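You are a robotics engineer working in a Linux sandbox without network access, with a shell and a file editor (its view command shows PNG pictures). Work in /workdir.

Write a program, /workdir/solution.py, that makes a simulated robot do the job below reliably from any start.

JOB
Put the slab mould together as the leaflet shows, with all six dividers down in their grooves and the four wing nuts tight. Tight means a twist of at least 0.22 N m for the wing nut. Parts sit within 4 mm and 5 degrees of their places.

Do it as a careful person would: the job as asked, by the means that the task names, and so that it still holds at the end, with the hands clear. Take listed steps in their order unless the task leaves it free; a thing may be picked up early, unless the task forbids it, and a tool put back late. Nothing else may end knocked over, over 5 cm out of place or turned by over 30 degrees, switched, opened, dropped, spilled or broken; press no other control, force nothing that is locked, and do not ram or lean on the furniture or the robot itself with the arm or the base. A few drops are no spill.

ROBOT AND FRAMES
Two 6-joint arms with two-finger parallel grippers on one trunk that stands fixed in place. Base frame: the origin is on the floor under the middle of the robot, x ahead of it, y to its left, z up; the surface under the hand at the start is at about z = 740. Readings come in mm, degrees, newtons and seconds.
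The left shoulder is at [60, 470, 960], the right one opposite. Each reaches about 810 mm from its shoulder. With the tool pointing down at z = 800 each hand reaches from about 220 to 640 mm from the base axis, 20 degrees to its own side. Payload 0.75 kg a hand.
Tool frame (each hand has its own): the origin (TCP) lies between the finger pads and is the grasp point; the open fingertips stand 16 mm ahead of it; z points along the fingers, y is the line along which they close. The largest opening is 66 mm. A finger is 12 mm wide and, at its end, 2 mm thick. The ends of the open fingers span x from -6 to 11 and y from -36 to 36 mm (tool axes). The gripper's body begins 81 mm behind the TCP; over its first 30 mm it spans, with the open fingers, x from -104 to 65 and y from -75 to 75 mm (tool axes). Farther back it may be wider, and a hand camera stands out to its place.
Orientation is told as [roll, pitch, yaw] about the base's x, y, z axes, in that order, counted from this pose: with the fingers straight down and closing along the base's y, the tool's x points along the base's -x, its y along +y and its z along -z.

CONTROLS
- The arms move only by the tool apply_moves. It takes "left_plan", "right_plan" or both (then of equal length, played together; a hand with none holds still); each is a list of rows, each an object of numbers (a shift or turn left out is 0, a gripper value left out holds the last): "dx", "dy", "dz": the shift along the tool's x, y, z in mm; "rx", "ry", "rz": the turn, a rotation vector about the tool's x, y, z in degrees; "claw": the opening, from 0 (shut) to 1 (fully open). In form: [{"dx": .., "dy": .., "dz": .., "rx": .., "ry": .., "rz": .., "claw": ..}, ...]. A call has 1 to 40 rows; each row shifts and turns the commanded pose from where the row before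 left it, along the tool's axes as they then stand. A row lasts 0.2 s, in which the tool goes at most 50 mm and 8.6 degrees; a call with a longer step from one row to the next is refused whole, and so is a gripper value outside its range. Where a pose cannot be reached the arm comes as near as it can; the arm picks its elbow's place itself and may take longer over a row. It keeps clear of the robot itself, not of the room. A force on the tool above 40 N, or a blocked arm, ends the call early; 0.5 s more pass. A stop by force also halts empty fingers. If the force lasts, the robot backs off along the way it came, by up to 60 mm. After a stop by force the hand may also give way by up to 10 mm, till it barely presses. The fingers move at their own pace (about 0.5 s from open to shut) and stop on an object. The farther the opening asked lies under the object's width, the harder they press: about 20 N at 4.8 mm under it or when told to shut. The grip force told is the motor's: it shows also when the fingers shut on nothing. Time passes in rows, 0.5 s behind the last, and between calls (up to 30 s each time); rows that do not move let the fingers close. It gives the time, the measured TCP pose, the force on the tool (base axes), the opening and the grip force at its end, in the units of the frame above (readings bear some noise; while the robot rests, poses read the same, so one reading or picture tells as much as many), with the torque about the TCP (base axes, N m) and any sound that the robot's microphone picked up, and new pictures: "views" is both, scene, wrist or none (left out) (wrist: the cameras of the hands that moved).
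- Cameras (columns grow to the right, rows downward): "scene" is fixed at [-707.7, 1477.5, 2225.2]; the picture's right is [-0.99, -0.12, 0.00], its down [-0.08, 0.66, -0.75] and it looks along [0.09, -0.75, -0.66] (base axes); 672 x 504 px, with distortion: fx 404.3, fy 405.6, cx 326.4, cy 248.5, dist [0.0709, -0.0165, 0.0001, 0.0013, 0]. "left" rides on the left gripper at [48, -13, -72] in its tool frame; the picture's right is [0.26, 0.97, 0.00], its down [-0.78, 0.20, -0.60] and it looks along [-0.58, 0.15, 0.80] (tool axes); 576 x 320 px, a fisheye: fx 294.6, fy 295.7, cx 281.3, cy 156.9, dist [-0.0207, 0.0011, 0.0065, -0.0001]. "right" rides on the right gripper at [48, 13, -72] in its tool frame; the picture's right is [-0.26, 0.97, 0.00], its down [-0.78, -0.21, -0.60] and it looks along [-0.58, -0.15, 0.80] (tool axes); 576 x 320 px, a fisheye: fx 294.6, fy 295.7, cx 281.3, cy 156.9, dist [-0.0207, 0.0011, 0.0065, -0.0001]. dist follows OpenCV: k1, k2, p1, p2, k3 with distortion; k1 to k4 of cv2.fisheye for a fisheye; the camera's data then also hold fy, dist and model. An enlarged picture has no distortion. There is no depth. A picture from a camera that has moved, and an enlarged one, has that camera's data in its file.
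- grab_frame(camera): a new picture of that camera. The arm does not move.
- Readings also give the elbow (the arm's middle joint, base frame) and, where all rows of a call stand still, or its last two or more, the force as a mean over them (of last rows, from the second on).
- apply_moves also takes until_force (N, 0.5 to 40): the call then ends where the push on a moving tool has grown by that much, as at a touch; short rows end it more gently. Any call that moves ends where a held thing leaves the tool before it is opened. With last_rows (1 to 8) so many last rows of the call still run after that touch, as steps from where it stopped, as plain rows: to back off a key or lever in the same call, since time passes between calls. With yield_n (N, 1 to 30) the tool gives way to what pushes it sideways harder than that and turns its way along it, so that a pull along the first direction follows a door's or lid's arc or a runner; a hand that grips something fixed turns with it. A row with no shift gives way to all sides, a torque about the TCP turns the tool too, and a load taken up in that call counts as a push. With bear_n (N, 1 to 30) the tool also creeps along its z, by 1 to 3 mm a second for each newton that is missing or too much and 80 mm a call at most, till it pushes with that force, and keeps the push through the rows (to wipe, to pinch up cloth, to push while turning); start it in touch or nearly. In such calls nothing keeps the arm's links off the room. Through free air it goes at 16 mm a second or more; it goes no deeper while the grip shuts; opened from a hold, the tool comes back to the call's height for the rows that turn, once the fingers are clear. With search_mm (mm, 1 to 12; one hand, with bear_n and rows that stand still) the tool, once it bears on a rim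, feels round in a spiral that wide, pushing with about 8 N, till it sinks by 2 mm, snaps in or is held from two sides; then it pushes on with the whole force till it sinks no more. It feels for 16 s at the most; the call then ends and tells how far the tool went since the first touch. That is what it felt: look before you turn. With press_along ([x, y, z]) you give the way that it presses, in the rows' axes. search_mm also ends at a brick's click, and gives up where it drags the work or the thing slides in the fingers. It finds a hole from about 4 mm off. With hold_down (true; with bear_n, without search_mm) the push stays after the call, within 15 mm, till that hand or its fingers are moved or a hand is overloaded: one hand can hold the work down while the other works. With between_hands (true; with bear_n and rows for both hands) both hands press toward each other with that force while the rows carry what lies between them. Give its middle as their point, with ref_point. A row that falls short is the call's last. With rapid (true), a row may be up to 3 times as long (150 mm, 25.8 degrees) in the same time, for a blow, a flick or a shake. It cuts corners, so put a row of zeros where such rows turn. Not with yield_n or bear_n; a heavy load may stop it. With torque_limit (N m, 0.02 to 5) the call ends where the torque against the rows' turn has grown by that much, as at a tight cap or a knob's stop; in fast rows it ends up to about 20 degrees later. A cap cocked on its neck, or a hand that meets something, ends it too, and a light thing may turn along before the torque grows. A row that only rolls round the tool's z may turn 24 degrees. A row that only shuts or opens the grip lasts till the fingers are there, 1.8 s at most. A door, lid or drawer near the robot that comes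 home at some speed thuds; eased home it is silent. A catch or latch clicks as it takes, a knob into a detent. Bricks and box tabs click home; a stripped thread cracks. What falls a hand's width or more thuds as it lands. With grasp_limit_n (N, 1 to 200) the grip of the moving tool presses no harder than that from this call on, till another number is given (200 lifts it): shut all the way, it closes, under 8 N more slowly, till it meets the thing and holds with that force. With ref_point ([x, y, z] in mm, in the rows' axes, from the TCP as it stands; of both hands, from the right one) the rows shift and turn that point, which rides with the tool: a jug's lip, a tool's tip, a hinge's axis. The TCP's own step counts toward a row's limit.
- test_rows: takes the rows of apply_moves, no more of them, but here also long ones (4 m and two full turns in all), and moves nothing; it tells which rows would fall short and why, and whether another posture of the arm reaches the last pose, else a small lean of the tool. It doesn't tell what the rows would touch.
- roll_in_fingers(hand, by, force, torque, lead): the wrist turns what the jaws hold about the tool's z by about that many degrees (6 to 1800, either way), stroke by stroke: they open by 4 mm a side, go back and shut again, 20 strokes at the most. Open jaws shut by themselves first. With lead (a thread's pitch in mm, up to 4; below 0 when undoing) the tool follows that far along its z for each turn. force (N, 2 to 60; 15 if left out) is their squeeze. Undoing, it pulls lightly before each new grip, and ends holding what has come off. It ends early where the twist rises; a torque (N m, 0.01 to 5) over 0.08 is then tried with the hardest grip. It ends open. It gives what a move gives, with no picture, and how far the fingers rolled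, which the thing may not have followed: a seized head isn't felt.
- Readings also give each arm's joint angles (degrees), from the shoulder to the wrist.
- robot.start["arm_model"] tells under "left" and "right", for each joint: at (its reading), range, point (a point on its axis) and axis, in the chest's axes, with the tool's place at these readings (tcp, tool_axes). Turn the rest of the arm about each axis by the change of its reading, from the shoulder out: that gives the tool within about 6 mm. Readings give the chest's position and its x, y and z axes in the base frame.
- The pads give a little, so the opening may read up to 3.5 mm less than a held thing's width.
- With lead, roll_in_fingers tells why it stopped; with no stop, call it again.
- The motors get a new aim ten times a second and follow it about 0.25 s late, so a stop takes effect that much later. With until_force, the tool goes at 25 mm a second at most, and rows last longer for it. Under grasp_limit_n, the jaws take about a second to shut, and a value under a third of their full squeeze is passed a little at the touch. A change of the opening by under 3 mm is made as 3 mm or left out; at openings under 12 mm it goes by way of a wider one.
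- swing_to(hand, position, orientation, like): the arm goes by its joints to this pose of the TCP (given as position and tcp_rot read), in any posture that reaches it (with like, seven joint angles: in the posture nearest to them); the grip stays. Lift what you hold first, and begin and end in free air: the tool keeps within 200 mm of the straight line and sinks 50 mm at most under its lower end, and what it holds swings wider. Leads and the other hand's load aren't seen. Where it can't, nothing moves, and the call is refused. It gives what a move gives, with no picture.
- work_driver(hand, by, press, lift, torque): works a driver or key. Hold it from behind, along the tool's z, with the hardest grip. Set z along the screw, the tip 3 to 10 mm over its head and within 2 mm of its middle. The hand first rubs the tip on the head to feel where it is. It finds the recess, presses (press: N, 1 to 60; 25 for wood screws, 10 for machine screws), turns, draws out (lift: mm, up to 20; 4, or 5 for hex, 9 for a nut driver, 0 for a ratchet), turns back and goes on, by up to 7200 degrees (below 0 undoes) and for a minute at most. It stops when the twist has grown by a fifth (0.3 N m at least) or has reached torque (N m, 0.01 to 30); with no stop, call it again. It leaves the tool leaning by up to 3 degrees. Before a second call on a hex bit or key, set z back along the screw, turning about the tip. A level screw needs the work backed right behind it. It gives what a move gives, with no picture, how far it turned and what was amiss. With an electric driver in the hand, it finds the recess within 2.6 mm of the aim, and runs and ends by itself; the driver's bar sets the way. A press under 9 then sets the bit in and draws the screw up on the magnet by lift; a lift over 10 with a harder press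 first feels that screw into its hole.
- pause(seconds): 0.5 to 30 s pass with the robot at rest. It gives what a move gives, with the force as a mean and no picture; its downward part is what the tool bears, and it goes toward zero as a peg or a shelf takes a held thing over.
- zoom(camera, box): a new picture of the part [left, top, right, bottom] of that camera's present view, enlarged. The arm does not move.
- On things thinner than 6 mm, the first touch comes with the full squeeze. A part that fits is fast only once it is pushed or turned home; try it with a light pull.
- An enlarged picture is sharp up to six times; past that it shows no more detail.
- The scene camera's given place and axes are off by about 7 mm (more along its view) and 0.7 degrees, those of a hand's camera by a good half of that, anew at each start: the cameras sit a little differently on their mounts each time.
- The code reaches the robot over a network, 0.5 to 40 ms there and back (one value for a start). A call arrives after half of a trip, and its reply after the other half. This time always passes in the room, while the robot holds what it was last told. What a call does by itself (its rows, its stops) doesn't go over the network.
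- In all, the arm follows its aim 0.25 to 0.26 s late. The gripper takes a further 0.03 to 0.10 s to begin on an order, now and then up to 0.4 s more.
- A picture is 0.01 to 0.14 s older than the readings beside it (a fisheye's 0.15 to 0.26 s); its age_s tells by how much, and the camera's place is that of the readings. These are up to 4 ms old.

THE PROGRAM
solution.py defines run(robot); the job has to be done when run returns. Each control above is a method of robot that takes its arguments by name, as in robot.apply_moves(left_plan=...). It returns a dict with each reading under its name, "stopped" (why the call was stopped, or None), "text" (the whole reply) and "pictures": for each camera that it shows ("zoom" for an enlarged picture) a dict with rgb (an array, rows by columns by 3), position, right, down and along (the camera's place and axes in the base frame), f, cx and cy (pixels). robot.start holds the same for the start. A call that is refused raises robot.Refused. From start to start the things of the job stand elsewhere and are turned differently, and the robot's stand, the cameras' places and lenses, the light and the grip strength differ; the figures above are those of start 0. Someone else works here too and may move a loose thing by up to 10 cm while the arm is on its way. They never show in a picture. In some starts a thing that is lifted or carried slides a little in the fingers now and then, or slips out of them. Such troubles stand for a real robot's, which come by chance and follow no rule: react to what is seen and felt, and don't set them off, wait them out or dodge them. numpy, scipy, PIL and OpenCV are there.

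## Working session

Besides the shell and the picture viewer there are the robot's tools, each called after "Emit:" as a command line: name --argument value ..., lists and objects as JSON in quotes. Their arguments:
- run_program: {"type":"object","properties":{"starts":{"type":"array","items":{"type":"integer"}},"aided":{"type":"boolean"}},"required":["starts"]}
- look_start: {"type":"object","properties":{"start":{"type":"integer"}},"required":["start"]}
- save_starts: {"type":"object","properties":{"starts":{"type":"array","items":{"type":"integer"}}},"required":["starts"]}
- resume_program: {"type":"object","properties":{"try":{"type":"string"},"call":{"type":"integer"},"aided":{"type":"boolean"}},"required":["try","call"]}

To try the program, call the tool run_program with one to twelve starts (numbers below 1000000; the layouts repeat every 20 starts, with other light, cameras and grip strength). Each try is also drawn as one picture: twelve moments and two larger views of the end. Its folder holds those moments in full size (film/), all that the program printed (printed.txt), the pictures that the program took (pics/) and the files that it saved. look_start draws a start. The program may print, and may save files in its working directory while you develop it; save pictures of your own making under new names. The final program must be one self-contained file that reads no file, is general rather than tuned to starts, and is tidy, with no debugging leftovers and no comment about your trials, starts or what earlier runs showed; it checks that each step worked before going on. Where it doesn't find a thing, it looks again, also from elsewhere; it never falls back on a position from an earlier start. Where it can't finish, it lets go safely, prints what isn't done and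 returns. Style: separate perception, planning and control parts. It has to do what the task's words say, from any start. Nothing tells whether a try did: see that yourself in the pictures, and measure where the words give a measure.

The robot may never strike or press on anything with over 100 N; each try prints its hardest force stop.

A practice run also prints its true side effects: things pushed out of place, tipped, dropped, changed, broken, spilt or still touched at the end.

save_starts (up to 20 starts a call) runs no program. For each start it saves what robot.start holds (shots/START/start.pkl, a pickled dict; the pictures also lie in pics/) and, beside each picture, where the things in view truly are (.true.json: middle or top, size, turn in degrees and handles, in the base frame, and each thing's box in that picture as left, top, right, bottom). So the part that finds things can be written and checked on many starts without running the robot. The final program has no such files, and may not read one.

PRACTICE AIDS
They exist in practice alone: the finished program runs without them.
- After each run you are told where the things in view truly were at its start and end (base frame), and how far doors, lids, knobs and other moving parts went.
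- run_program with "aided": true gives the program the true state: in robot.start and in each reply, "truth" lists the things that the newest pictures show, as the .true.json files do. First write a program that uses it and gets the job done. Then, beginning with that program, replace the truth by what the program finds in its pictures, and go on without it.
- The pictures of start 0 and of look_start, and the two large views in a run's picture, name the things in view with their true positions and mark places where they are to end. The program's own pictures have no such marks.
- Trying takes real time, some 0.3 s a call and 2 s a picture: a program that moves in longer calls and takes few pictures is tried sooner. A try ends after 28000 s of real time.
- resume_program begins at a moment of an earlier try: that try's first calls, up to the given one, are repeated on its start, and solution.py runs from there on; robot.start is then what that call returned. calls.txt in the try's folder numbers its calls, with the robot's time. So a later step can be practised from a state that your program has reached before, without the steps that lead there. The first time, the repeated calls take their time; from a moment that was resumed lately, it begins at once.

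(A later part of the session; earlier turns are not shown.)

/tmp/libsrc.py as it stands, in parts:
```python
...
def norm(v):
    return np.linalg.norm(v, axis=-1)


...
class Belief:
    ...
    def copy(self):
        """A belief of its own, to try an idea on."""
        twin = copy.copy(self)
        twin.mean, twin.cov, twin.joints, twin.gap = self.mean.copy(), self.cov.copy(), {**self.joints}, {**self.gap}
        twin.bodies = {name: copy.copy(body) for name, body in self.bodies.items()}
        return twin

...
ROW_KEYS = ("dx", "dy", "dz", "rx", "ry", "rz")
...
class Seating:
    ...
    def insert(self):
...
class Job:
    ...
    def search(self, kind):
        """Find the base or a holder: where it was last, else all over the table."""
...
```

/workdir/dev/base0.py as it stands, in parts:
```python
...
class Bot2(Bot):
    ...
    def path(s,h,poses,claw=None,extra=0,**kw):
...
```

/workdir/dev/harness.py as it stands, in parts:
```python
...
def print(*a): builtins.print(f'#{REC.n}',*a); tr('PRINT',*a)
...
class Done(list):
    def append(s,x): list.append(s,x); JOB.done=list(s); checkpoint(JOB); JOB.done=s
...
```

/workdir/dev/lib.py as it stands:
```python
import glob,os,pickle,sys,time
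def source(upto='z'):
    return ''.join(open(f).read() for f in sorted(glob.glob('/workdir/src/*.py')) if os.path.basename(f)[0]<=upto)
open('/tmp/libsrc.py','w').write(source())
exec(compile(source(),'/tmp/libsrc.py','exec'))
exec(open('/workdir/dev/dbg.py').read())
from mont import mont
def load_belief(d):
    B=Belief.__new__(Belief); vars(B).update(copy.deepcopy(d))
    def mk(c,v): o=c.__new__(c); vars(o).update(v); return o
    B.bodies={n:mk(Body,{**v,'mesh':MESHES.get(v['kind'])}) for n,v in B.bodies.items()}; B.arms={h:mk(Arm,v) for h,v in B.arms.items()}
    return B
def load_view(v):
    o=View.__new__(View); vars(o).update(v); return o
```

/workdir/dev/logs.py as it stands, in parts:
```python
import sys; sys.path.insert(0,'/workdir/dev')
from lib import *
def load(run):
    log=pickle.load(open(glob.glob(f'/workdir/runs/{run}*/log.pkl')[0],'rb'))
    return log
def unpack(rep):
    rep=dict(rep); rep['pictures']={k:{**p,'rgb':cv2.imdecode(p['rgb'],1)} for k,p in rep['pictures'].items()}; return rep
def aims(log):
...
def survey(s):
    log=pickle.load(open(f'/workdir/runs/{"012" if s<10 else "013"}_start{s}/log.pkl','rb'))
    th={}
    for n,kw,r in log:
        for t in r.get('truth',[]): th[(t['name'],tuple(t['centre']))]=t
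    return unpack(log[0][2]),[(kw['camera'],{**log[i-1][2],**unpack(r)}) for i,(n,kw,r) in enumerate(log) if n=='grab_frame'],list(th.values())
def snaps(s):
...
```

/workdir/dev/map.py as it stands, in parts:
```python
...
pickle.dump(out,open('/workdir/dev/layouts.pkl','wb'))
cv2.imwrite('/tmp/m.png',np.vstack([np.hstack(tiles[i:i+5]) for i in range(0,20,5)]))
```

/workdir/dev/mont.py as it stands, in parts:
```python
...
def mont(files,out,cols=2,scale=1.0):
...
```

View /workdir/runs/025_start3/film.png

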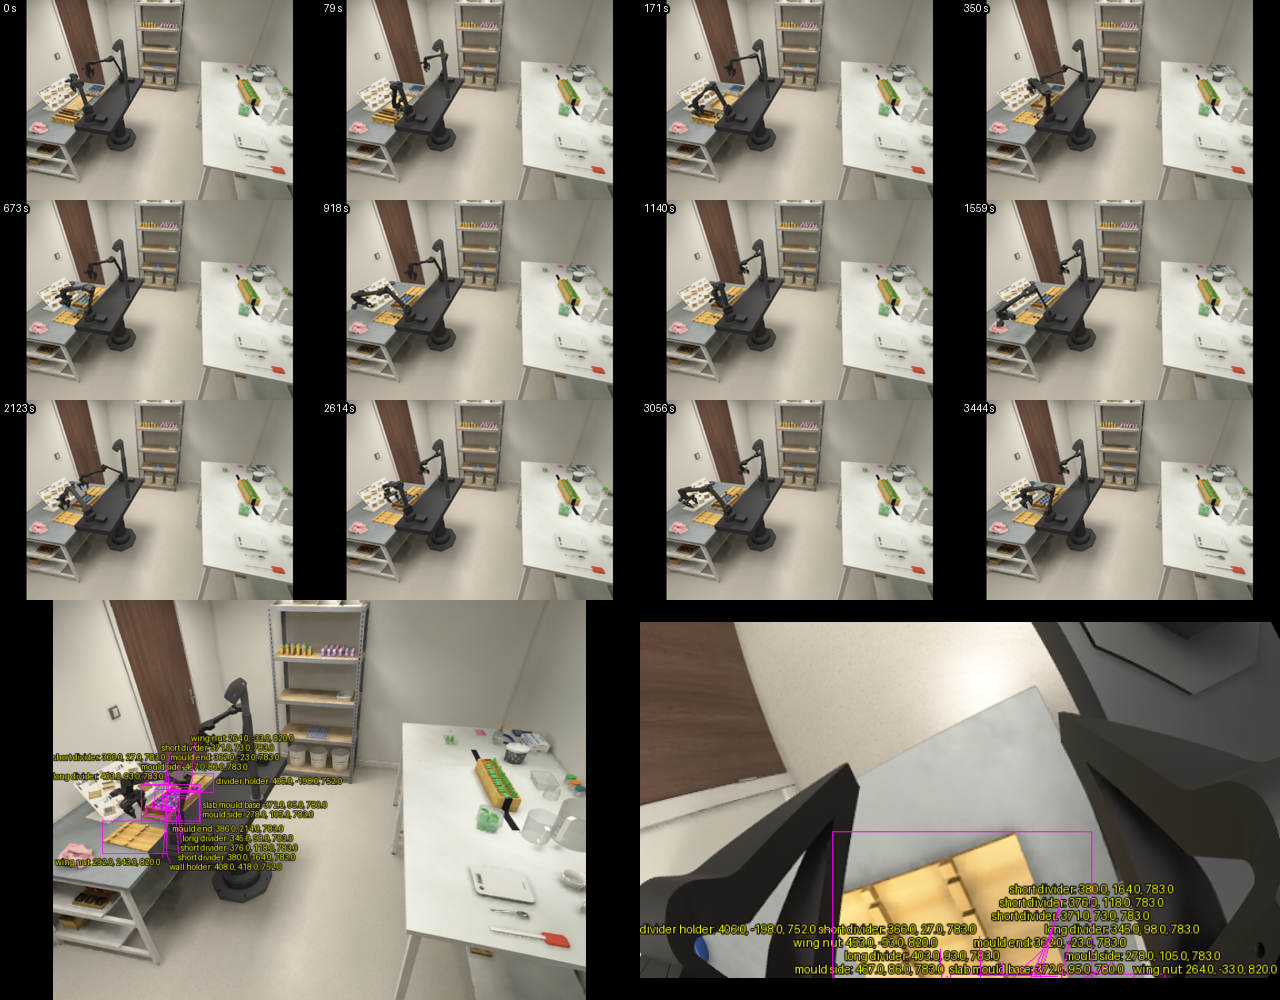

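```bash
cd /workdir; cat > /tmp/a.py <<'E'
import sys; sys.path.insert(0,'/workdir/dev')
from logs import *
log=load('025_start3')
ims=[]
for i in (50,526,530,533,538,541,620,625,628,1047,1054,1062,1065,853,860,2541):
    while log[i][0] not in('zoom','grab_frame'): i+=1
    p=list(unpack(log[i][2])['pictures'].values())[0]
    im=p['rgb'][...,::-1].copy(); s=400/max(im.shape[:2]); im=cv2.resize(im,None,fx=s,fy=s,interpolation=cv2.INTER_AREA)
    im=(255*(im/255.)**0.6).astype('u1'); cv2.putText(im,str(i),(5,20),0,.6,(0,255,255),2); ims.append(im)
mont(ims,'/tmp/m.png',4)
E
python3 /tmp/a.py
```

```text
(no output)
```

View /tmp/m.png

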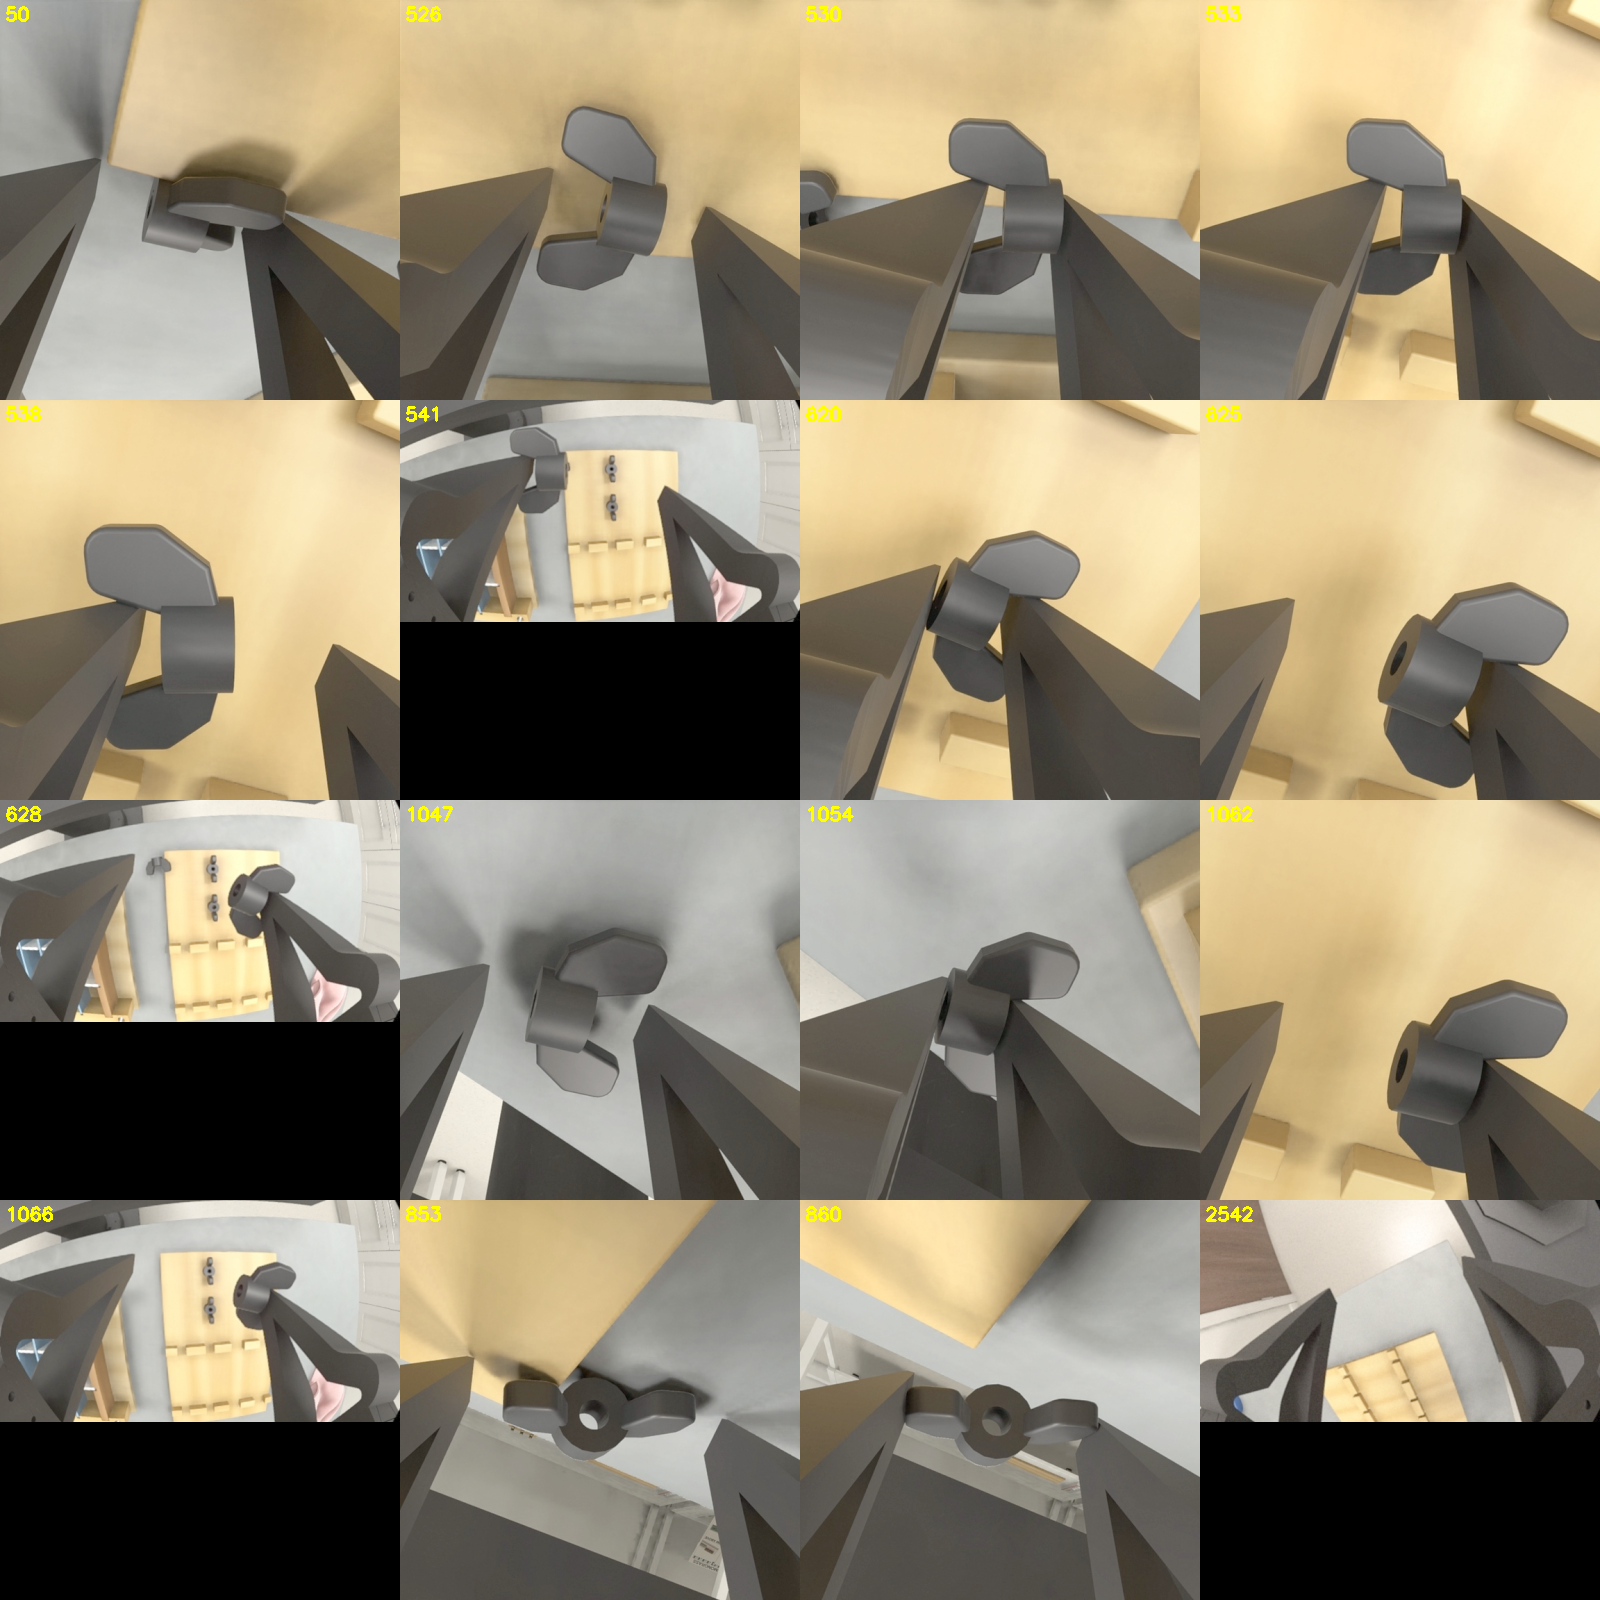

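```bash
cd /workdir; for s in 1 2 5; do echo "--- $s"; grep -v "   fit" runs/025_start$s/trace.txt | grep -E "== take|set down|right_nut|PRINT|!!|spot .* nut|tighten|down \[|hauled" | cut -c1-170 | head -60; done
```

```text
--- 1
#38 spot [486. 310. 758.] nut #0 [485.8 311.6 762.1] tilt 0 yaw 2 roll -0 true-est [ 5.2 -0.6 -0.1] yaw 1.0 tilt 0
#39 spot [484. 360. 758.] nut #1 [484.3 358.8 762.1] tilt 0 yaw 2 roll -0 true-est [ 5.7 -0.8 -0.1] yaw 1.0 tilt 0
#40 spot [420. 278. 758.] nut #2 [416.9 277.9 751.4] tilt 80 yaw -118 roll -22 true-est [ 5.1 -0.9 -1.4] yaw -118.0 tilt 80
#41 spot [428. 358. 758.] nut #3 [427.2 357.1 762. ] tilt 0 yaw 2 roll 0 true-est [ 5.8 -1.1 -0. ] yaw 1.0 tilt 0
#47 == take left nut #2 axis askew 90 lean 13
#61 set down [425. 317. 759.] tilt 92 lean 8
#70 spot [424. 306. 759.] nut #2 [427.7 304.9 759.5] tilt 90 yaw -18 roll -16 true-est [ 6.3  0.1 -1.5] yaw -18.0 tilt 90
#70 right_nut True nut #2
#94 hauled to [405.  67.  51.] at [428.  53.] 43.4 {'left': ((-139.0, 95.0), np.float64(-108.42980271866331), 0), 'right': ((-139.0, -95.0), np.float64(61.66265529052422)
#113 hauled to [405.  73.  84.] at [402.  66.] 83.8 {'left': ((139.0, 95.0), np.float64(-91.85056731798954), 0), 'right': ((-139.0, 95.0), np.float64(37.52243212807217), 
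#128 hauled to [410.  41.  90.] at [407.  40.] 90.6 {'left': ((139.0, 95.0), np.float64(-13.911585423733307), 0), 'right': ((-139.0, 95.0), np.float64(29.98178552370875),
#576 == take left nut #2 wings askew 54 lean 36
#588 set down [431. 450. 752.] tilt 11 lean 44
#596 spot [430. 451. 763.] nut #2 [433.4 451.1 761.9] tilt 0 yaw 75 roll -0 true-est [ 5.6 -1.1  0.1] yaw -105.0 tilt 0
#596 right_nut True nut #2
#596 == take left nut #0 hub askew 0 lean 1
#605 set down [311.  15. 808.] tilt 0 lean 1
#615 spot [311.  15. 821.] nut #0 [310.6  15.7 819.9] tilt 0 yaw 91 roll -0 true-est [6.4 0.3 0.1] yaw -89.0 tilt 0
#615 == take right nut #0 hub askew 0 lean 0
#623 PRINT nut 1: the right hand met something on its way down
#623 == take right nut #0 hub askew 0 lean 0
#719 !! apply_moves: ['stopped in row 10 (right hand): the torque grew by the amount asked; the commanded pose is now the measured one']
#721 tighten False 0.56 -60 gap 10.0 [-6.6  4.3 21.6]
#730 !! apply_moves: ['stopped in row 3 (right hand): the torque grew by the amount asked; the commanded pose is now the measured one']
#734 tighten True 0.72 88 gap 15.5 [-1.2 -1.9 17.2]
#738 down [-0.   0.4  0.1] nut #0 [507.7 -97.7 820. ] tilt 0 yaw 148 roll 0 true-est [ 6.3  0.7 -0. ] yaw -24.0 tilt 0
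#738 == take left nut #1 hub askew 0 lean 0
#838 !! apply_moves: ['stopped in row 10 (left hand): the torque grew by the amount asked; the commanded pose is now the measured one']
#845 tighten True 0.58 -99 gap 15.1 [ 0.2  0.6 20.4]
#849 down [-0.1 -0.1  0.6] nut #1 [313.8 173.4 820.5] tilt 0 yaw -122 roll -0 true-est [ 5.2  0.6 -0.5] yaw 59.0 tilt 0
#849 == take left nut #2 hub askew 0 lean 1
#859 set down [316.  35. 808.] tilt 0 lean 0
#871 spot [315.  32. 822.] nut #2 [315.2  33.1 819.9] tilt 0 yaw 92 roll -0 true-est [6.8 0.9 0.1] yaw 92.0 tilt 0
#871 == take right nut #2 hub askew 0 lean 0
#967 !! apply_moves: ['stopped in row 10 (right hand): the torque grew by the amount asked; the commanded pose is now the measured one']
#973 tighten True 0.58 -79 gap 15.6 [-4.  -1.6 20.3]
#977 down [-0.1 -0.1  0.7] nut #2 [ 317.3 -110.5  820.6] tilt 0 yaw 1 roll -0 true-est [ 5.7  0.5 -0.6] yaw -179.0 tilt 0
#977 == take left nut #3 hub askew 0 lean 1
#1071 !! apply_moves: ['stopped in row 10 (left hand): the torque grew by the amount asked; the commanded pose is now the measured one']
#1078 tighten True 0.55 -99 gap 15.8 [ 3.   0.8 24.4]
#1082 down [ 0.1 -0.1  0.2] nut #3 [502.2 172.6 820.1] tilt 0 yaw -94 roll 0 true-est [ 5.8 -0.6 -0.1] yaw 74.0 tilt 0
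--- 2
#34 spot [392. 378. 758.] nut #0 [392.5 376.2 762. ] tilt 0 yaw 168 roll 0 true-est [-2.5 -1.2 -0. ] yaw -12.0 tilt 0
#35 spot [384. 330. 758.] nut #1 [382.6 330.1 762. ] tilt 0 yaw 168 roll 0 true-est [-1.6 -1.1  0. ] yaw -12.0 tilt 0
#36 spot [312. 312. 758.] nut #2 [312.4 312.5 750.3] tilt 83 yaw 98 roll 21 true-est [-1.4 -1.5 -0.3] yaw 98.0 tilt 83
#37 spot [324. 382. 758.] nut #3 [321.5 379.6 759.3] tilt 90 yaw -83 roll -18 true-est [-1.5 -1.6 -1.3] yaw -83.0 tilt 90
#43 right_nut False nut #2
#62 hauled to [370.  59.  90.] at [365.  58.] 90.0 {'left': ((139.0, 95.0), np.float64(-80.86623743163719), 0), 'right': ((-139.0, 95.0), np.float64(95.9131733422319), 0)
#78 hauled to [370.  58.  90.] at [368.  58.] 90.3 {'left': ((139.0, -95.0), np.float64(-94.10664616350917), 0), 'right': ((-139.0, -95.0), np.float64(89.01519611171041),
#497 == take left nut #2 axis askew 90 lean 7
#510 set down [421. 458. 760.] tilt 92 lean 16
#520 spot [416. 469. 758.] nut #2 [409.6 475.8 758.4] tilt 90 yaw -163 roll -16 true-est [-2.6  2.2 -0.4] yaw -164.0 tilt 90
#520 right_nut True nut #2
#526 == take left nut #3 wings askew 58 lean 32
#542 set down [360. 429. 752.] tilt 14 lean 44
#552 spot [358. 429. 763.] nut #3 [362.7 429.1 761.9] tilt 0 yaw 106 roll -0 true-est [-3.7 -0.1  0.1] yaw -74.0 tilt 0
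#552 right_nut True nut #3
#558 == take left nut #2 wings askew 46 lean 44
#569 set down [419. 463. 750.] tilt 2 lean 44
#578 spot [418. 464. 762.] nut #2 [419.2 464.3 761.9] tilt 0 yaw 74 roll -0 true-est [-3.2 -0.3  0.1] yaw -106.0 tilt 0
#578 right_nut True nut #2
#578 == take left nut #0 hub askew 0 lean 0
#588 set down [272.  11. 808.] tilt 0 lean 1
#599 spot [272.  11. 820.] nut #0 [272.2  11.1 819.9] tilt 0 yaw 90 roll 0 true-est [0.8 1.9 0.1] yaw -89.0 tilt 0
#599 == take right nut #0 hub askew 0 lean 0
#687 !! apply_moves: ['stopped in row 10 (right hand): the torque grew by the amount asked; the commanded pose is now the measured one']
#694 tighten True 0.5 -105 gap 15.5 [ 0.2 -1.7 18.6]
#698 down [ 0.1 -0.1  0.6] nut #0 [459.8 -85.1 820.5] tilt 0 yaw -30 roll -0 true-est [ 2.2  2.1 -0.5] yaw -29.0 tilt 0
#698 == take left nut #1 hub askew 0 lean 0
#778 !! apply_moves: ['stopped in row 10 (left hand): the torque grew by the amount asked; the commanded pose is now the measured one']
#785 tighten True 0.69 -87 gap 15.1 [ 1.6  1.2 23.1]
#789 down [0.1 0.2 1.5] nut #1 [272.2 195.8 821.3] tilt 1 yaw -112 roll 0 true-est [-0.2  0.2 -1.3] yaw 68.0 tilt 0
#789 == take left nut #2 hub askew 0 lean 0
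#799 set down [271.  11. 808.] tilt 0 lean 0
#812 spot [270.   9. 820.] nut #2 [269.4   8.7 819.9] tilt 0 yaw 90 roll -0 true-est [1.6 1.3 0.1] yaw 90.0 tilt 0
#812 == take right nut #2 hub askew 0 lean 0
#885 !! apply_moves: ['stopped in row 9 (right hand): the torque grew by the amount asked; the commanded pose is now the measured one']
#892 tighten True 0.57 -81 gap 15.8 [-2.7  0.1 20.9]
#896 down [-0.  -0.1  0.4] nut #2 [269.8 -83.1 820.2] tilt 0 yaw 8 roll 0 true-est [ 2.2  1.1 -0.2] yaw -172.0 tilt 0
#896 == take left nut #3 hub askew 0 lean 0
#900 PRINT nut 4: the nut #3 is not as it was
#904 spot [386. 366. 758.] nut #3 [385.4 367.  761.9] tilt 0 yaw 106 roll -0 true-est [-1.4  1.   0.1] yaw -73.0 tilt 0
#904 == take left nut #3 hub askew 0 lean 0
#993 !! apply_moves: ['stopped in row 10 (left hand): the torque grew by the amount asked; the commanded pose is now the measured one']
#999 tighten True 0.5 -76 gap 15.6 [-0.5  5.1 20.1]
#1003 down [ 0.  -0.2 -0.6] nut #3 [461.  196.5 819.3] tilt 0 yaw -87 roll 0 true-est [-2.   1.5  0.7] yaw -86.0 tilt 0
--- 5
#38 spot [430. 414. 758.] nut #0 [431.5 414.6 762. ] tilt 0 yaw 10 roll -0 true-est [ 4.5 -4.6 -0. ] yaw 9.0 tilt 0
#39 spot [356. 454. 758.] nut #1 [356.  449.8 759.1] tilt 90 yaw -13 roll -5 true-est [ 5.  -3.8 -1.1] yaw -14.0 tilt 90
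#40 spot [424. 462. 758.] nut #2 [423.3 461.  762. ] tilt 0 yaw 10 roll -0 true-est [ 4.7 -5.  -0. ] yaw 9.0 tilt 0
#41 spot [376. 402. 758.] nut #3 [375.2 404.7 762. ] tilt 0 yaw 10 roll -0 true-est [ 3.8 -3.7  0. ] yaw 9.0 tilt 0
#59 hauled to [375. 199.  90.] at [373. 199.] 90.2 {'left': ((139.0, 95.0), np.float64(-93.68757002671171), 0), 'right': ((-139.0, 95.0), np.float64(84.46947199250332), 3
#514 == take left nut #1 wings askew 66 lean 25
#527 set down [424. 555. 762.] tilt 89 lean 20
#537 spot [416. 545. 761.] nut #1 [415.5 545.3 758.2] tilt 89 yaw -31 roll 16 true-est [ 3.5 -4.3 -0.2] yaw -32.0 tilt 90
#537 right_nut True nut #1
#543 == take left nut #1 wings askew 49 lean 40
#554 set down [421. 551. 751.] tilt 5 lean 44
#563 spot [419. 551. 762.] nut #1 [422.2 552.6 761.9] tilt 0 yaw 143 roll -0 true-est [ 1.8 -3.6  0.1] yaw -37.0 tilt 0
#563 right_nut True nut #1
#563 == take left nut #0 hub askew 0 lean 1
#675 !! apply_moves: ['stopped in row 10 (left hand): the torque grew by the amount asked; the commanded pose is now the measured one']
#685 tighten True 0.62 -110 gap 16.3 [-1.1 -1.  25.8]
#689 down [ 0.4 -0.5 -0.2] nut #0 [464.   55.7 819.7] tilt 0 yaw -131 roll 0 true-est [ 1.  -1.7  0.3] yaw 60.0 tilt 0
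#689 == take left nut #1 hub askew 0 lean 0
#799 !! apply_moves: ['stopped in row 9 (left hand): the torque grew by the amount asked; the commanded pose is now the measured one']
#806 tighten True 0.6 -82 gap 15.0 [ 0.5  0.4 20.4]
#810 down [-0.2 -0.1  0.5] nut #1 [278.7 339.3 820.4] tilt 0 yaw -76 roll -0 true-est [ 2.3 -0.3 -0.4] yaw -87.0 tilt 0
#810 == take left nut #2 hub askew 0 lean 1
#896 !! apply_moves: ['stopped in row 10 (left hand): the torque grew by the amount asked; the commanded pose is now the measured one']
#903 tighten True 0.59 -98 gap 15.2 [ 0.4 -1.2 22. ]
#907 down [-0.1  0.   0.9] nut #2 [272.   59.8 820.7] tilt 0 yaw -158 roll 0 true-est [ 1.   1.2 -0.7] yaw 47.0 tilt 0
#907 == take left nut #3 hub askew 0 lean 1
#999 !! apply_moves: ['stopped in row 10 (left hand): the torque grew by the amount asked; the commanded pose is now the measured one']
#1005 tighten True 0.62 -79 gap 16.3 [-1.2  4.4 20. ]
#1009 down [ 0.2 -0.2  0.2] nut #3 [461.6 339.6 820.1] tilt 0 yaw -69 roll -0 true-est [ 2.4 -1.6 -0.1] yaw 111.0 tilt 0
```

```bash
cd /workdir; cat > /tmp/a.py <<'E'
import sys; sys.path.insert(0,'/workdir/dev')
from logs import *
for run,rng in (('025_start4',range(187,193)),('025_start3',range(856,864))):
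    log=load(run)
    for i in rng:
        n,kw,r=log[i]
        if 'left_position' in r:
            rows=kw.get('left_plan',[])
            print(i,n,len(rows),r['time_s'],r['left_position'],r['left_finger_gap'],r['left_grasp_force'],r['stopped'],[round(norm(np.array([x.get(k,0) for k in ROW_KEYS[:3]])),1) for x in rows][:9])
        else: print(i,n)
print(load('025_start4')[190][2]['text'])
E
python3 /tmp/a.py; sed -n 185,194p runs/025_start4/calls.txt | cut -c1-200; ls runs/025_start4/film
```

```text
187 apply_moves 5 266.0 [557.2, 450.4, 796.7] 30.0 0.0 None [np.float64(5.2), np.float64(8.6), np.float64(7.8), np.float64(3.9), np.float64(0.0)]
188 grab_frame
189 apply_moves 4 267.6 [557.2, 450.3, 795.9] 11.0 24.0 None [np.float64(0.0), np.float64(0.0), np.float64(0.0), np.float64(0.0)]
190 apply_moves 7 269.6 [556.6, 450.7, 822.9] 0.0 18.5 stopped in row 6 (left hand): the held thing left the tool; the commanded pose is now the measured one [np.float64(19.0), np.float64(7.9), np.float64(7.9), np.float64(7.1), np.float64(3.6), np.float64(0.0), np.float64(0.0)]
191 apply_moves 4 270.9 [556.2, 450.3, 822.9] 14.0 0.0 None [np.float64(0.0), np.float64(0.0), np.float64(0.0), np.float64(0.0)]
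192 apply_moves 7 272.8 [560.1, 450.6, 861.5] 14.0 0.0 None [np.float64(26.8), np.float64(7.3), np.float64(7.3), np.float64(6.6), np.float64(3.3), np.float64(0.0), np.float64(0.0)]
856 apply_moves 2 1154.0 [279.5, 324.0, 765.5] 54.3 0.8 None [np.float64(2.3), np.float64(0.0)]
857 apply_moves 2 1154.9 [279.5, 324.0, 765.5] 54.3 0.3 None [np.float64(1.9), np.float64(0.0)]
858 apply_moves 4 1156.4 [278.6, 327.0, 766.7] 39.0 23.0 None [np.float64(0.0), np.float64(0.0), np.float64(0.0), np.float64(0.0)]
859 apply_moves 7 1158.3 [276.7, 326.6, 787.5] 39.0 22.9 None [np.float64(10.7), np.float64(7.9), np.float64(7.9), np.float64(7.1), np.float64(3.6), np.float64(0.0), np.float64(0.0)]
860 zoom
861 apply_moves 40 1160.5 [283.6, 327.6, 862.6] 0.0 17.1 stopped in row 6 (left hand): the held thing left the tool; the commanded pose is now the measured one [np.float64(16.2), np.float64(27.0), np.float64(28.3), np.float64(6.1), np.float64(6.3), np.float64(6.0), np.float64(6.1), np.float64(6.2), np.float64(6.3)]
862 apply_moves 4 1162.0 [283.7, 327.5, 862.6] 14.1 0.1 None [np.float64(0.0), np.float64(0.0), np.float64(0.0), np.float64(0.0)]
863 apply_moves 24 1167.3 [290.6, 359.2, 976.3] 65.7 0.1 None [np.float64(10.0), np.float64(5.4), np.float64(5.6), np.float64(5.6), np.float64(5.6), np.float64(5.6), np.float64(5.6), np.float64(5.6), np.float64(5.6)]
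time_s: 269.6
left_position: [556.6, 450.7, 822.9]
left_tcp_rot: [-0.2, 0.3, -10.2]
left_ft_force: [1.0, 0.2, 0.2]
left_wrist_torque: [-0.05, 0.05, 0.0]
left_finger_gap: 0.0
left_grasp_force: 18.5
left_joint angles: [2.2, 38.0, 0.0, 79.2, 0.2, 63.2, -8.2]
left_elbow: [291.0, 460.9, 1160.2]
right_position: [267.1, -88.4, 1070.2]
right_tcp_rot: [-3.1, -9.5, 69.3]
right_ft_force: [2.0, 2.6, 1.2]
right_wrist_torque: [-0.07, -0.03, -0.03]
right_finger_gap: 65.8
right_grasp_force: 0.1
right_joint angles: [62.4, 8.0, 0.0, 78.5, -2.0, 83.7, -6.6]
right_elbow: [107.1, -381.2, 1249.1]
left joints allow a turn about the tool's z of: [160.0, -180.0]
chest position: [0.2, -0.0, 959.9]
chest axes: [[1.0, 0.0, 0.0], [0.0, 1.0, 0.0], [0.0, 0.0, 1.0]]
stopped in row 6 (left hand): the held thing left the tool; the commanded pose is now the measured one
185 263.3 s grab_frame
186 264.5 s apply_moves
187 266.0 s apply_moves
188 266.0 s grab_frame
189 267.6 s apply_moves
190 269.6 s apply_moves
191 270.9 s apply_moves
192 272.8 s apply_moves
193 274.3 s apply_moves
00_0s.png
01_20s.png
02_41s.png
03_56s.png
04_75s.png
05_97s.png
06_120s.png
07_143s.png
08_173s.png
09_197s.png
10_235s.png
11_274s.png
```

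```bash
cd /workdir; cat > dev/slides.py <<'E'
import re,sys,glob,numpy as np
for f in sorted(sum([glob.glob(f'/workdir/runs/{a}*/trace.txt') for a in sys.argv[1:]],[])):
    print(f.split('/')[-2]); out=[]
    for l in open(f):
        if '== carry' in l:
            out.append([' '.join(l.split()[3:7])+(' pass' if 'pass' in l else ''),[],0,0,[]])
        m=re.search(r'pad \[(.*?)\] lean (\S+)',l)
        if m:
            out[-1][1].append([*np.array(m.group(1).split(),float)[[0,2]],float(m.group(2))])
            m=re.search(r'true-est \[(.*?)\]',l)
            if m: out[-1][4].append(np.array(m.group(1).split(),float))
        if ' peck ' in l: out[-1][2]+=1
        if ' sweep' in l: out[-1][3]+=1
    for n,p,a,b,t in out:
        if p:
            p=np.array(p); j=np.abs(np.diff(p,axis=0)).max(0) if len(p)>1 else 0
            if a>1 or b or np.max(j)>1.2 or (t and np.ptp(t,axis=0).max()>3): print('  ',n,'first',p[0],'jump',np.round(j,1),'pecks',a,'sweeps',b,'truth spread',np.ptp(t,axis=0).round(1) if t else '')
E
python3 dev/slides.py 025; grep -v "   fit" runs/025_start1/trace.txt | awk -F'[# ]' '$2>=615 && $2<=630' | cut -c1-200; cat dev/nutplan.py
```

```text
025_start1
   short #2 right 0 first [ 0.3 39.3  0.3] jump [0.3 0.2 0.4] pecks 2 sweeps 0 truth spread [0.8 0.9 0.8]
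   short #3 right 9 first [  1.5  36.9 -12.3] jump [0.2 0.3 0.2] pecks 1 sweeps 2 truth spread [0.9 1.4 1.7]
   short #5 left 59 pass first [-1.5 36.5  0.8] jump [0.3 0.2 0.3] pecks 4 sweeps 0 truth spread [1.  0.6 0.7]
025_start2
   side #2 left 2 first [-0.6 29.7 -4.2] jump [0.1 0.1 0.1] pecks 2 sweeps 0 truth spread [0.7 1.  0.9]
   end #0 left 24 first [ 0.6 34.8 20. ] jump [0.3 0.3 1.9] pecks 4 sweeps 1 truth spread [0.7 1.8 2.5]
   short #2 right 0 first [-0.2 37.8  0. ] jump [0.3 0.3 0.2] pecks 2 sweeps 0 truth spread [0.7 0.4 0.9]
   short #3 right 7 first [  0.1  35.7 -11.7] jump [0.3 0.4 0.4] pecks 1 sweeps 1 truth spread [1.  0.4 0.5]
   short #4 right 43 first [-12.1  36.5 -32. ] jump [0.3 0.4 0.5] pecks 2 sweeps 0 truth spread [0.3 0.8 0.8]
025_start3
   side #3 left 0 first [-0.3 29.3  0. ] jump [0.1 0.1 0.7] pecks 1 sweeps 1 truth spread [0.6 1.  1. ]
   end #0 left 7 first [-0.1 40.9 11.9] jump [0.1 0.1 0.2] pecks 2 sweeps 0 truth spread [0.6 0.7 0.7]
   end #1 left 0 first [-0.2 33.8 -0.5] jump [0.  0.1 1.8] pecks 2 sweeps 0 truth spread [0.3 2.2 0.7]
   short #2 right 8 first [  0.2  43.8 -12.1] jump [0.3 0.4 0.5] pecks 2 sweeps 1 truth spread [1.2 1.6 1.4]
   short #3 right 45 first [ 0.5 35.2 32.6] jump [0.6 0.1 0.5] pecks 2 sweeps 0 truth spread [1.  0.4 1. ]
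   short #4 left 52 pass first [ 1.9 40.9 -8.2] jump [0.2 3.2 0.3] pecks 1 sweeps 1 truth spread [0.6 0.6 0.5]
   short #5 left 54 pass first [-1.3 33.  20. ] jump [0.2 0.3 0.2] pecks 2 sweeps 0 truth spread [0.3 0.9 0.6]
025_start4
025_start5
   long #0 left 44 pass first [-0.6 37.5 -0.1] jump [0.1 0.1 0.1] pecks 1 sweeps 1 truth spread [1.2 1.9 0.4]
   short #3 left 48 pass first [ 0.7 36.4  0.2] jump [0.3 0.2 0.2] pecks 1 sweeps 1 truth spread [0.5 0.8 0.4]
025_start6
#615 spot [311.  15. 821.] nut #0 [310.6  15.7 819.9] tilt 0 yaw 91 roll -0 true-est [6.4 0.3 0.1] yaw -89.0 tilt 0
#615 == take right nut #0 hub askew 0 lean 0
#619 sight True nut #0 [310.5  14.9 820.5] tilt 0 yaw 91 roll -0 true-est [ 6.5  1.1 -0.5] yaw -89.0 tilt 0 in tool [-3.3  6.1 41.1] gap 37.7
#623 PRINT nut 1: the right hand met something on its way down
#623 CHECKPOINT trouble ['standing the nuts up'] t 882.1
#623 == take right nut #0 hub askew 0 lean 0
#626 sight True nut #0 [310.7  14.8 820.8] tilt 0 yaw 91 roll -0 true-est [ 6.3  1.2 -0.8] yaw -89.0 tilt 0 in tool [ 2.8  0.5 55.7] gap 37.7
#629 sight True nut #0 [310.8  14.6 820.8] tilt 0 yaw 91 roll -0 true-est [ 6.2  1.4 -0.8] yaw -89.0 tilt 0 in tool [0.9 1.2 6.5] gap 37.7
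import sys; sys.path.insert(0,'/workdir/dev')
from logs import *
np.set_printoptions(suppress=True,precision=0,linewidth=200)
L=pickle.load(open('/workdir/dev/layouts.pkl','rb'))
def report(B,n):
    t=time.time(); c,hold,g=plan_nut_grip(B,n,'left')
    if c==np.inf: return 'NONE'
    T=B.pose(n); c2,P=plan_release(B,'left',n,hold,g,free_spots(B,'left',n))
    return f"{hold} c{c:.0f} ask {angle_between(-g[:3,2],UP):.0f} lean {tilt_of(T@g@TOOL_DOWN):.0f} -> c{c2:.0f} tilt {tilt_of(P):.0f} {apply(inv(B.pose('wall holder')),P[:3,3])[:2]} {time.time()-t:.1f}s"
def settle(B,T):
    for dz in np.arange(-6,9,0.5):
        U=shift(z=dz)@T; P=apply(U,NUT_POINTS); P=np.r_[P,(P+np.roll(P,2,0))/2]
        if (P[:,2]-floor_heights(B,P)).min()>-0.3: return U,dz
    return T,99
for s in map(int,sys.argv[1:]):
    S,th=snaps(s); B=S[-1][0]; B.front=200; B.back=700
    wh=[t for t in th if t['name']=='wall holder'][0]; off=np.r_[B.pose('wall holder')[:2,3]-wh['centre'][:2],0]
    nuts=L[s][2]
    for k,t in enumerate(nuts): B.put(f'nut #{k}','nut',None,planar(*(t['centre']+off),t['yaw'])@shift(*-NUT_MIDDLE),np.zeros(6))
    for k,t in enumerate(nuts):
        if t['tilt']<20: continue
        h=t['foot_top_z'][1]-t['foot_top_z'][0]-24*abs(np.cos(t['tilt']*RAD)); r=np.interp(h,[17*np.cos(a*RAD)+40*np.sin(a*RAD) for a in range(50)],range(50))
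        opts=[settle(B,planar(*(t['centre']+off),t['yaw'])@rot_x(a*t['tilt'])@rot_z(b*r)@shift(*-NUT_MIDDLE)) for a in(1,-1) for b in((1,-1) if r>3 else (1,))]
        m=min(abs(o[1]) for o in opts)
        for T,dz in [o for o in opts if abs(o[1])<m+1.5]:
            B.put(f'nut #{k}','nut',None,T,np.zeros(6)); n=f'nut #{k}'
            early=report(B,n) if t['centre'][2]<755 else '-'
            C=B.copy(); [C.forget(x) for x in C.children('wall holder')]
            print(s,t['centre'],'roll',round(r),'dz',dz,'| early',early,'| bare',report(C,n),flush=True)
```

```bash
cd /workdir; cat > /tmp/a.py <<'E'
import sys; sys.path.insert(0,'/workdir/dev')
from logs import *
log=load('025_start1')
for n,h,arm,tr,q,rep in aims(log):
    if h=='right' and 560<n<632:
        print(n,len(tr),rep['right_position'],'aim-q',(tr[-1]-q).round(1),'q',q.round(0),'F',rep['right_ft_force'],rep['right_finger_gap'])
E
python3 /tmp/a.py
```

```text
606 15 [294.7, -458.7, 984.0] aim-q [-0.9 -0.7  0.1  0.1 -0.  -0.9] q [ -1. -24. 129.   4.  72.   4.] F [4.6, 1.1, 1.2] 65.8
617 20 [318.5, 17.8, 865.8] aim-q [ 0.4 -1.4  0.8  0.  -1.1 -0. ] q [ 60.  46.  56.   5.  77. -28.] F [-4.9, -8.0, -0.7] 37.7
620 2 [311.3, 19.6, 851.5] aim-q [ 0.4 -2.8  1.2  0.1 -0.9  0.4] q [ 61.  45.  60.   4.  73. -26.] F [5.5, 10.6, -2.1] 37.7
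621 2 [311.6, 20.3, 856.5] aim-q [-0.  -3.   0.6  0.3 -1.  -0. ] q [ 61.  45.  60.   4.  74. -26.] F [-0.9, -1.3, -3.0] 37.7
622 5 [312.2, 21.3, 838.6] aim-q [-0.2 -0.7  0.6  0.1 -0.6 -0.1] q [ 61.  45.  62.   5.  69. -26.] F [0.9, 0.7, 2.7] 37.7
623 7 [310.2, 19.0, 881.3] aim-q [-0.2 -2.4 -0.8  0.3 -0.1 -0.2] q [ 61.  42.  60.   5.  75. -26.] F [-1.2, -0.8, -3.6] 37.7
624 3 [312.1, 22.0, 880.8] aim-q [-0.2 -0.9 -0.7  0.1  0.  -0.1] q [ 61.  43.  58.   5.  76. -26.] F [-5.5, -7.5, -0.5] 37.7
627 3 [312.9, 21.0, 859.6] aim-q [-0.1 -0.6  0.   0.1 -0.1  0.2] q [ 61.  45.  59.   5.  74. -26.] F [-0.5, 1.3, 2.0] 37.7
628 5 [313.3, 20.6, 831.6] aim-q [ 0.2 -0.4 -0.1  0.2  0.1  0.4] q [ 61.  47.  61.   5.  70. -26.] F [0.8, 1.4, 1.9] 37.7
630 2 [312.0, 19.9, 829.1] aim-q [ 0.5 -1.6 -0.2  0.2  0.  -0.4] q [ 61.  47.  62.   5.  70. -26.] F [4.4, 6.6, -1.4] 37.7
631 2 [311.9, 19.4, 829.3] aim-q [ 0.5 -1.7 -1.   0.2 -0.1 -0.3] q [ 61.  47.  62.   5.  70. -26.] F [-1.6, -2.9, -2.6] 37.7
```

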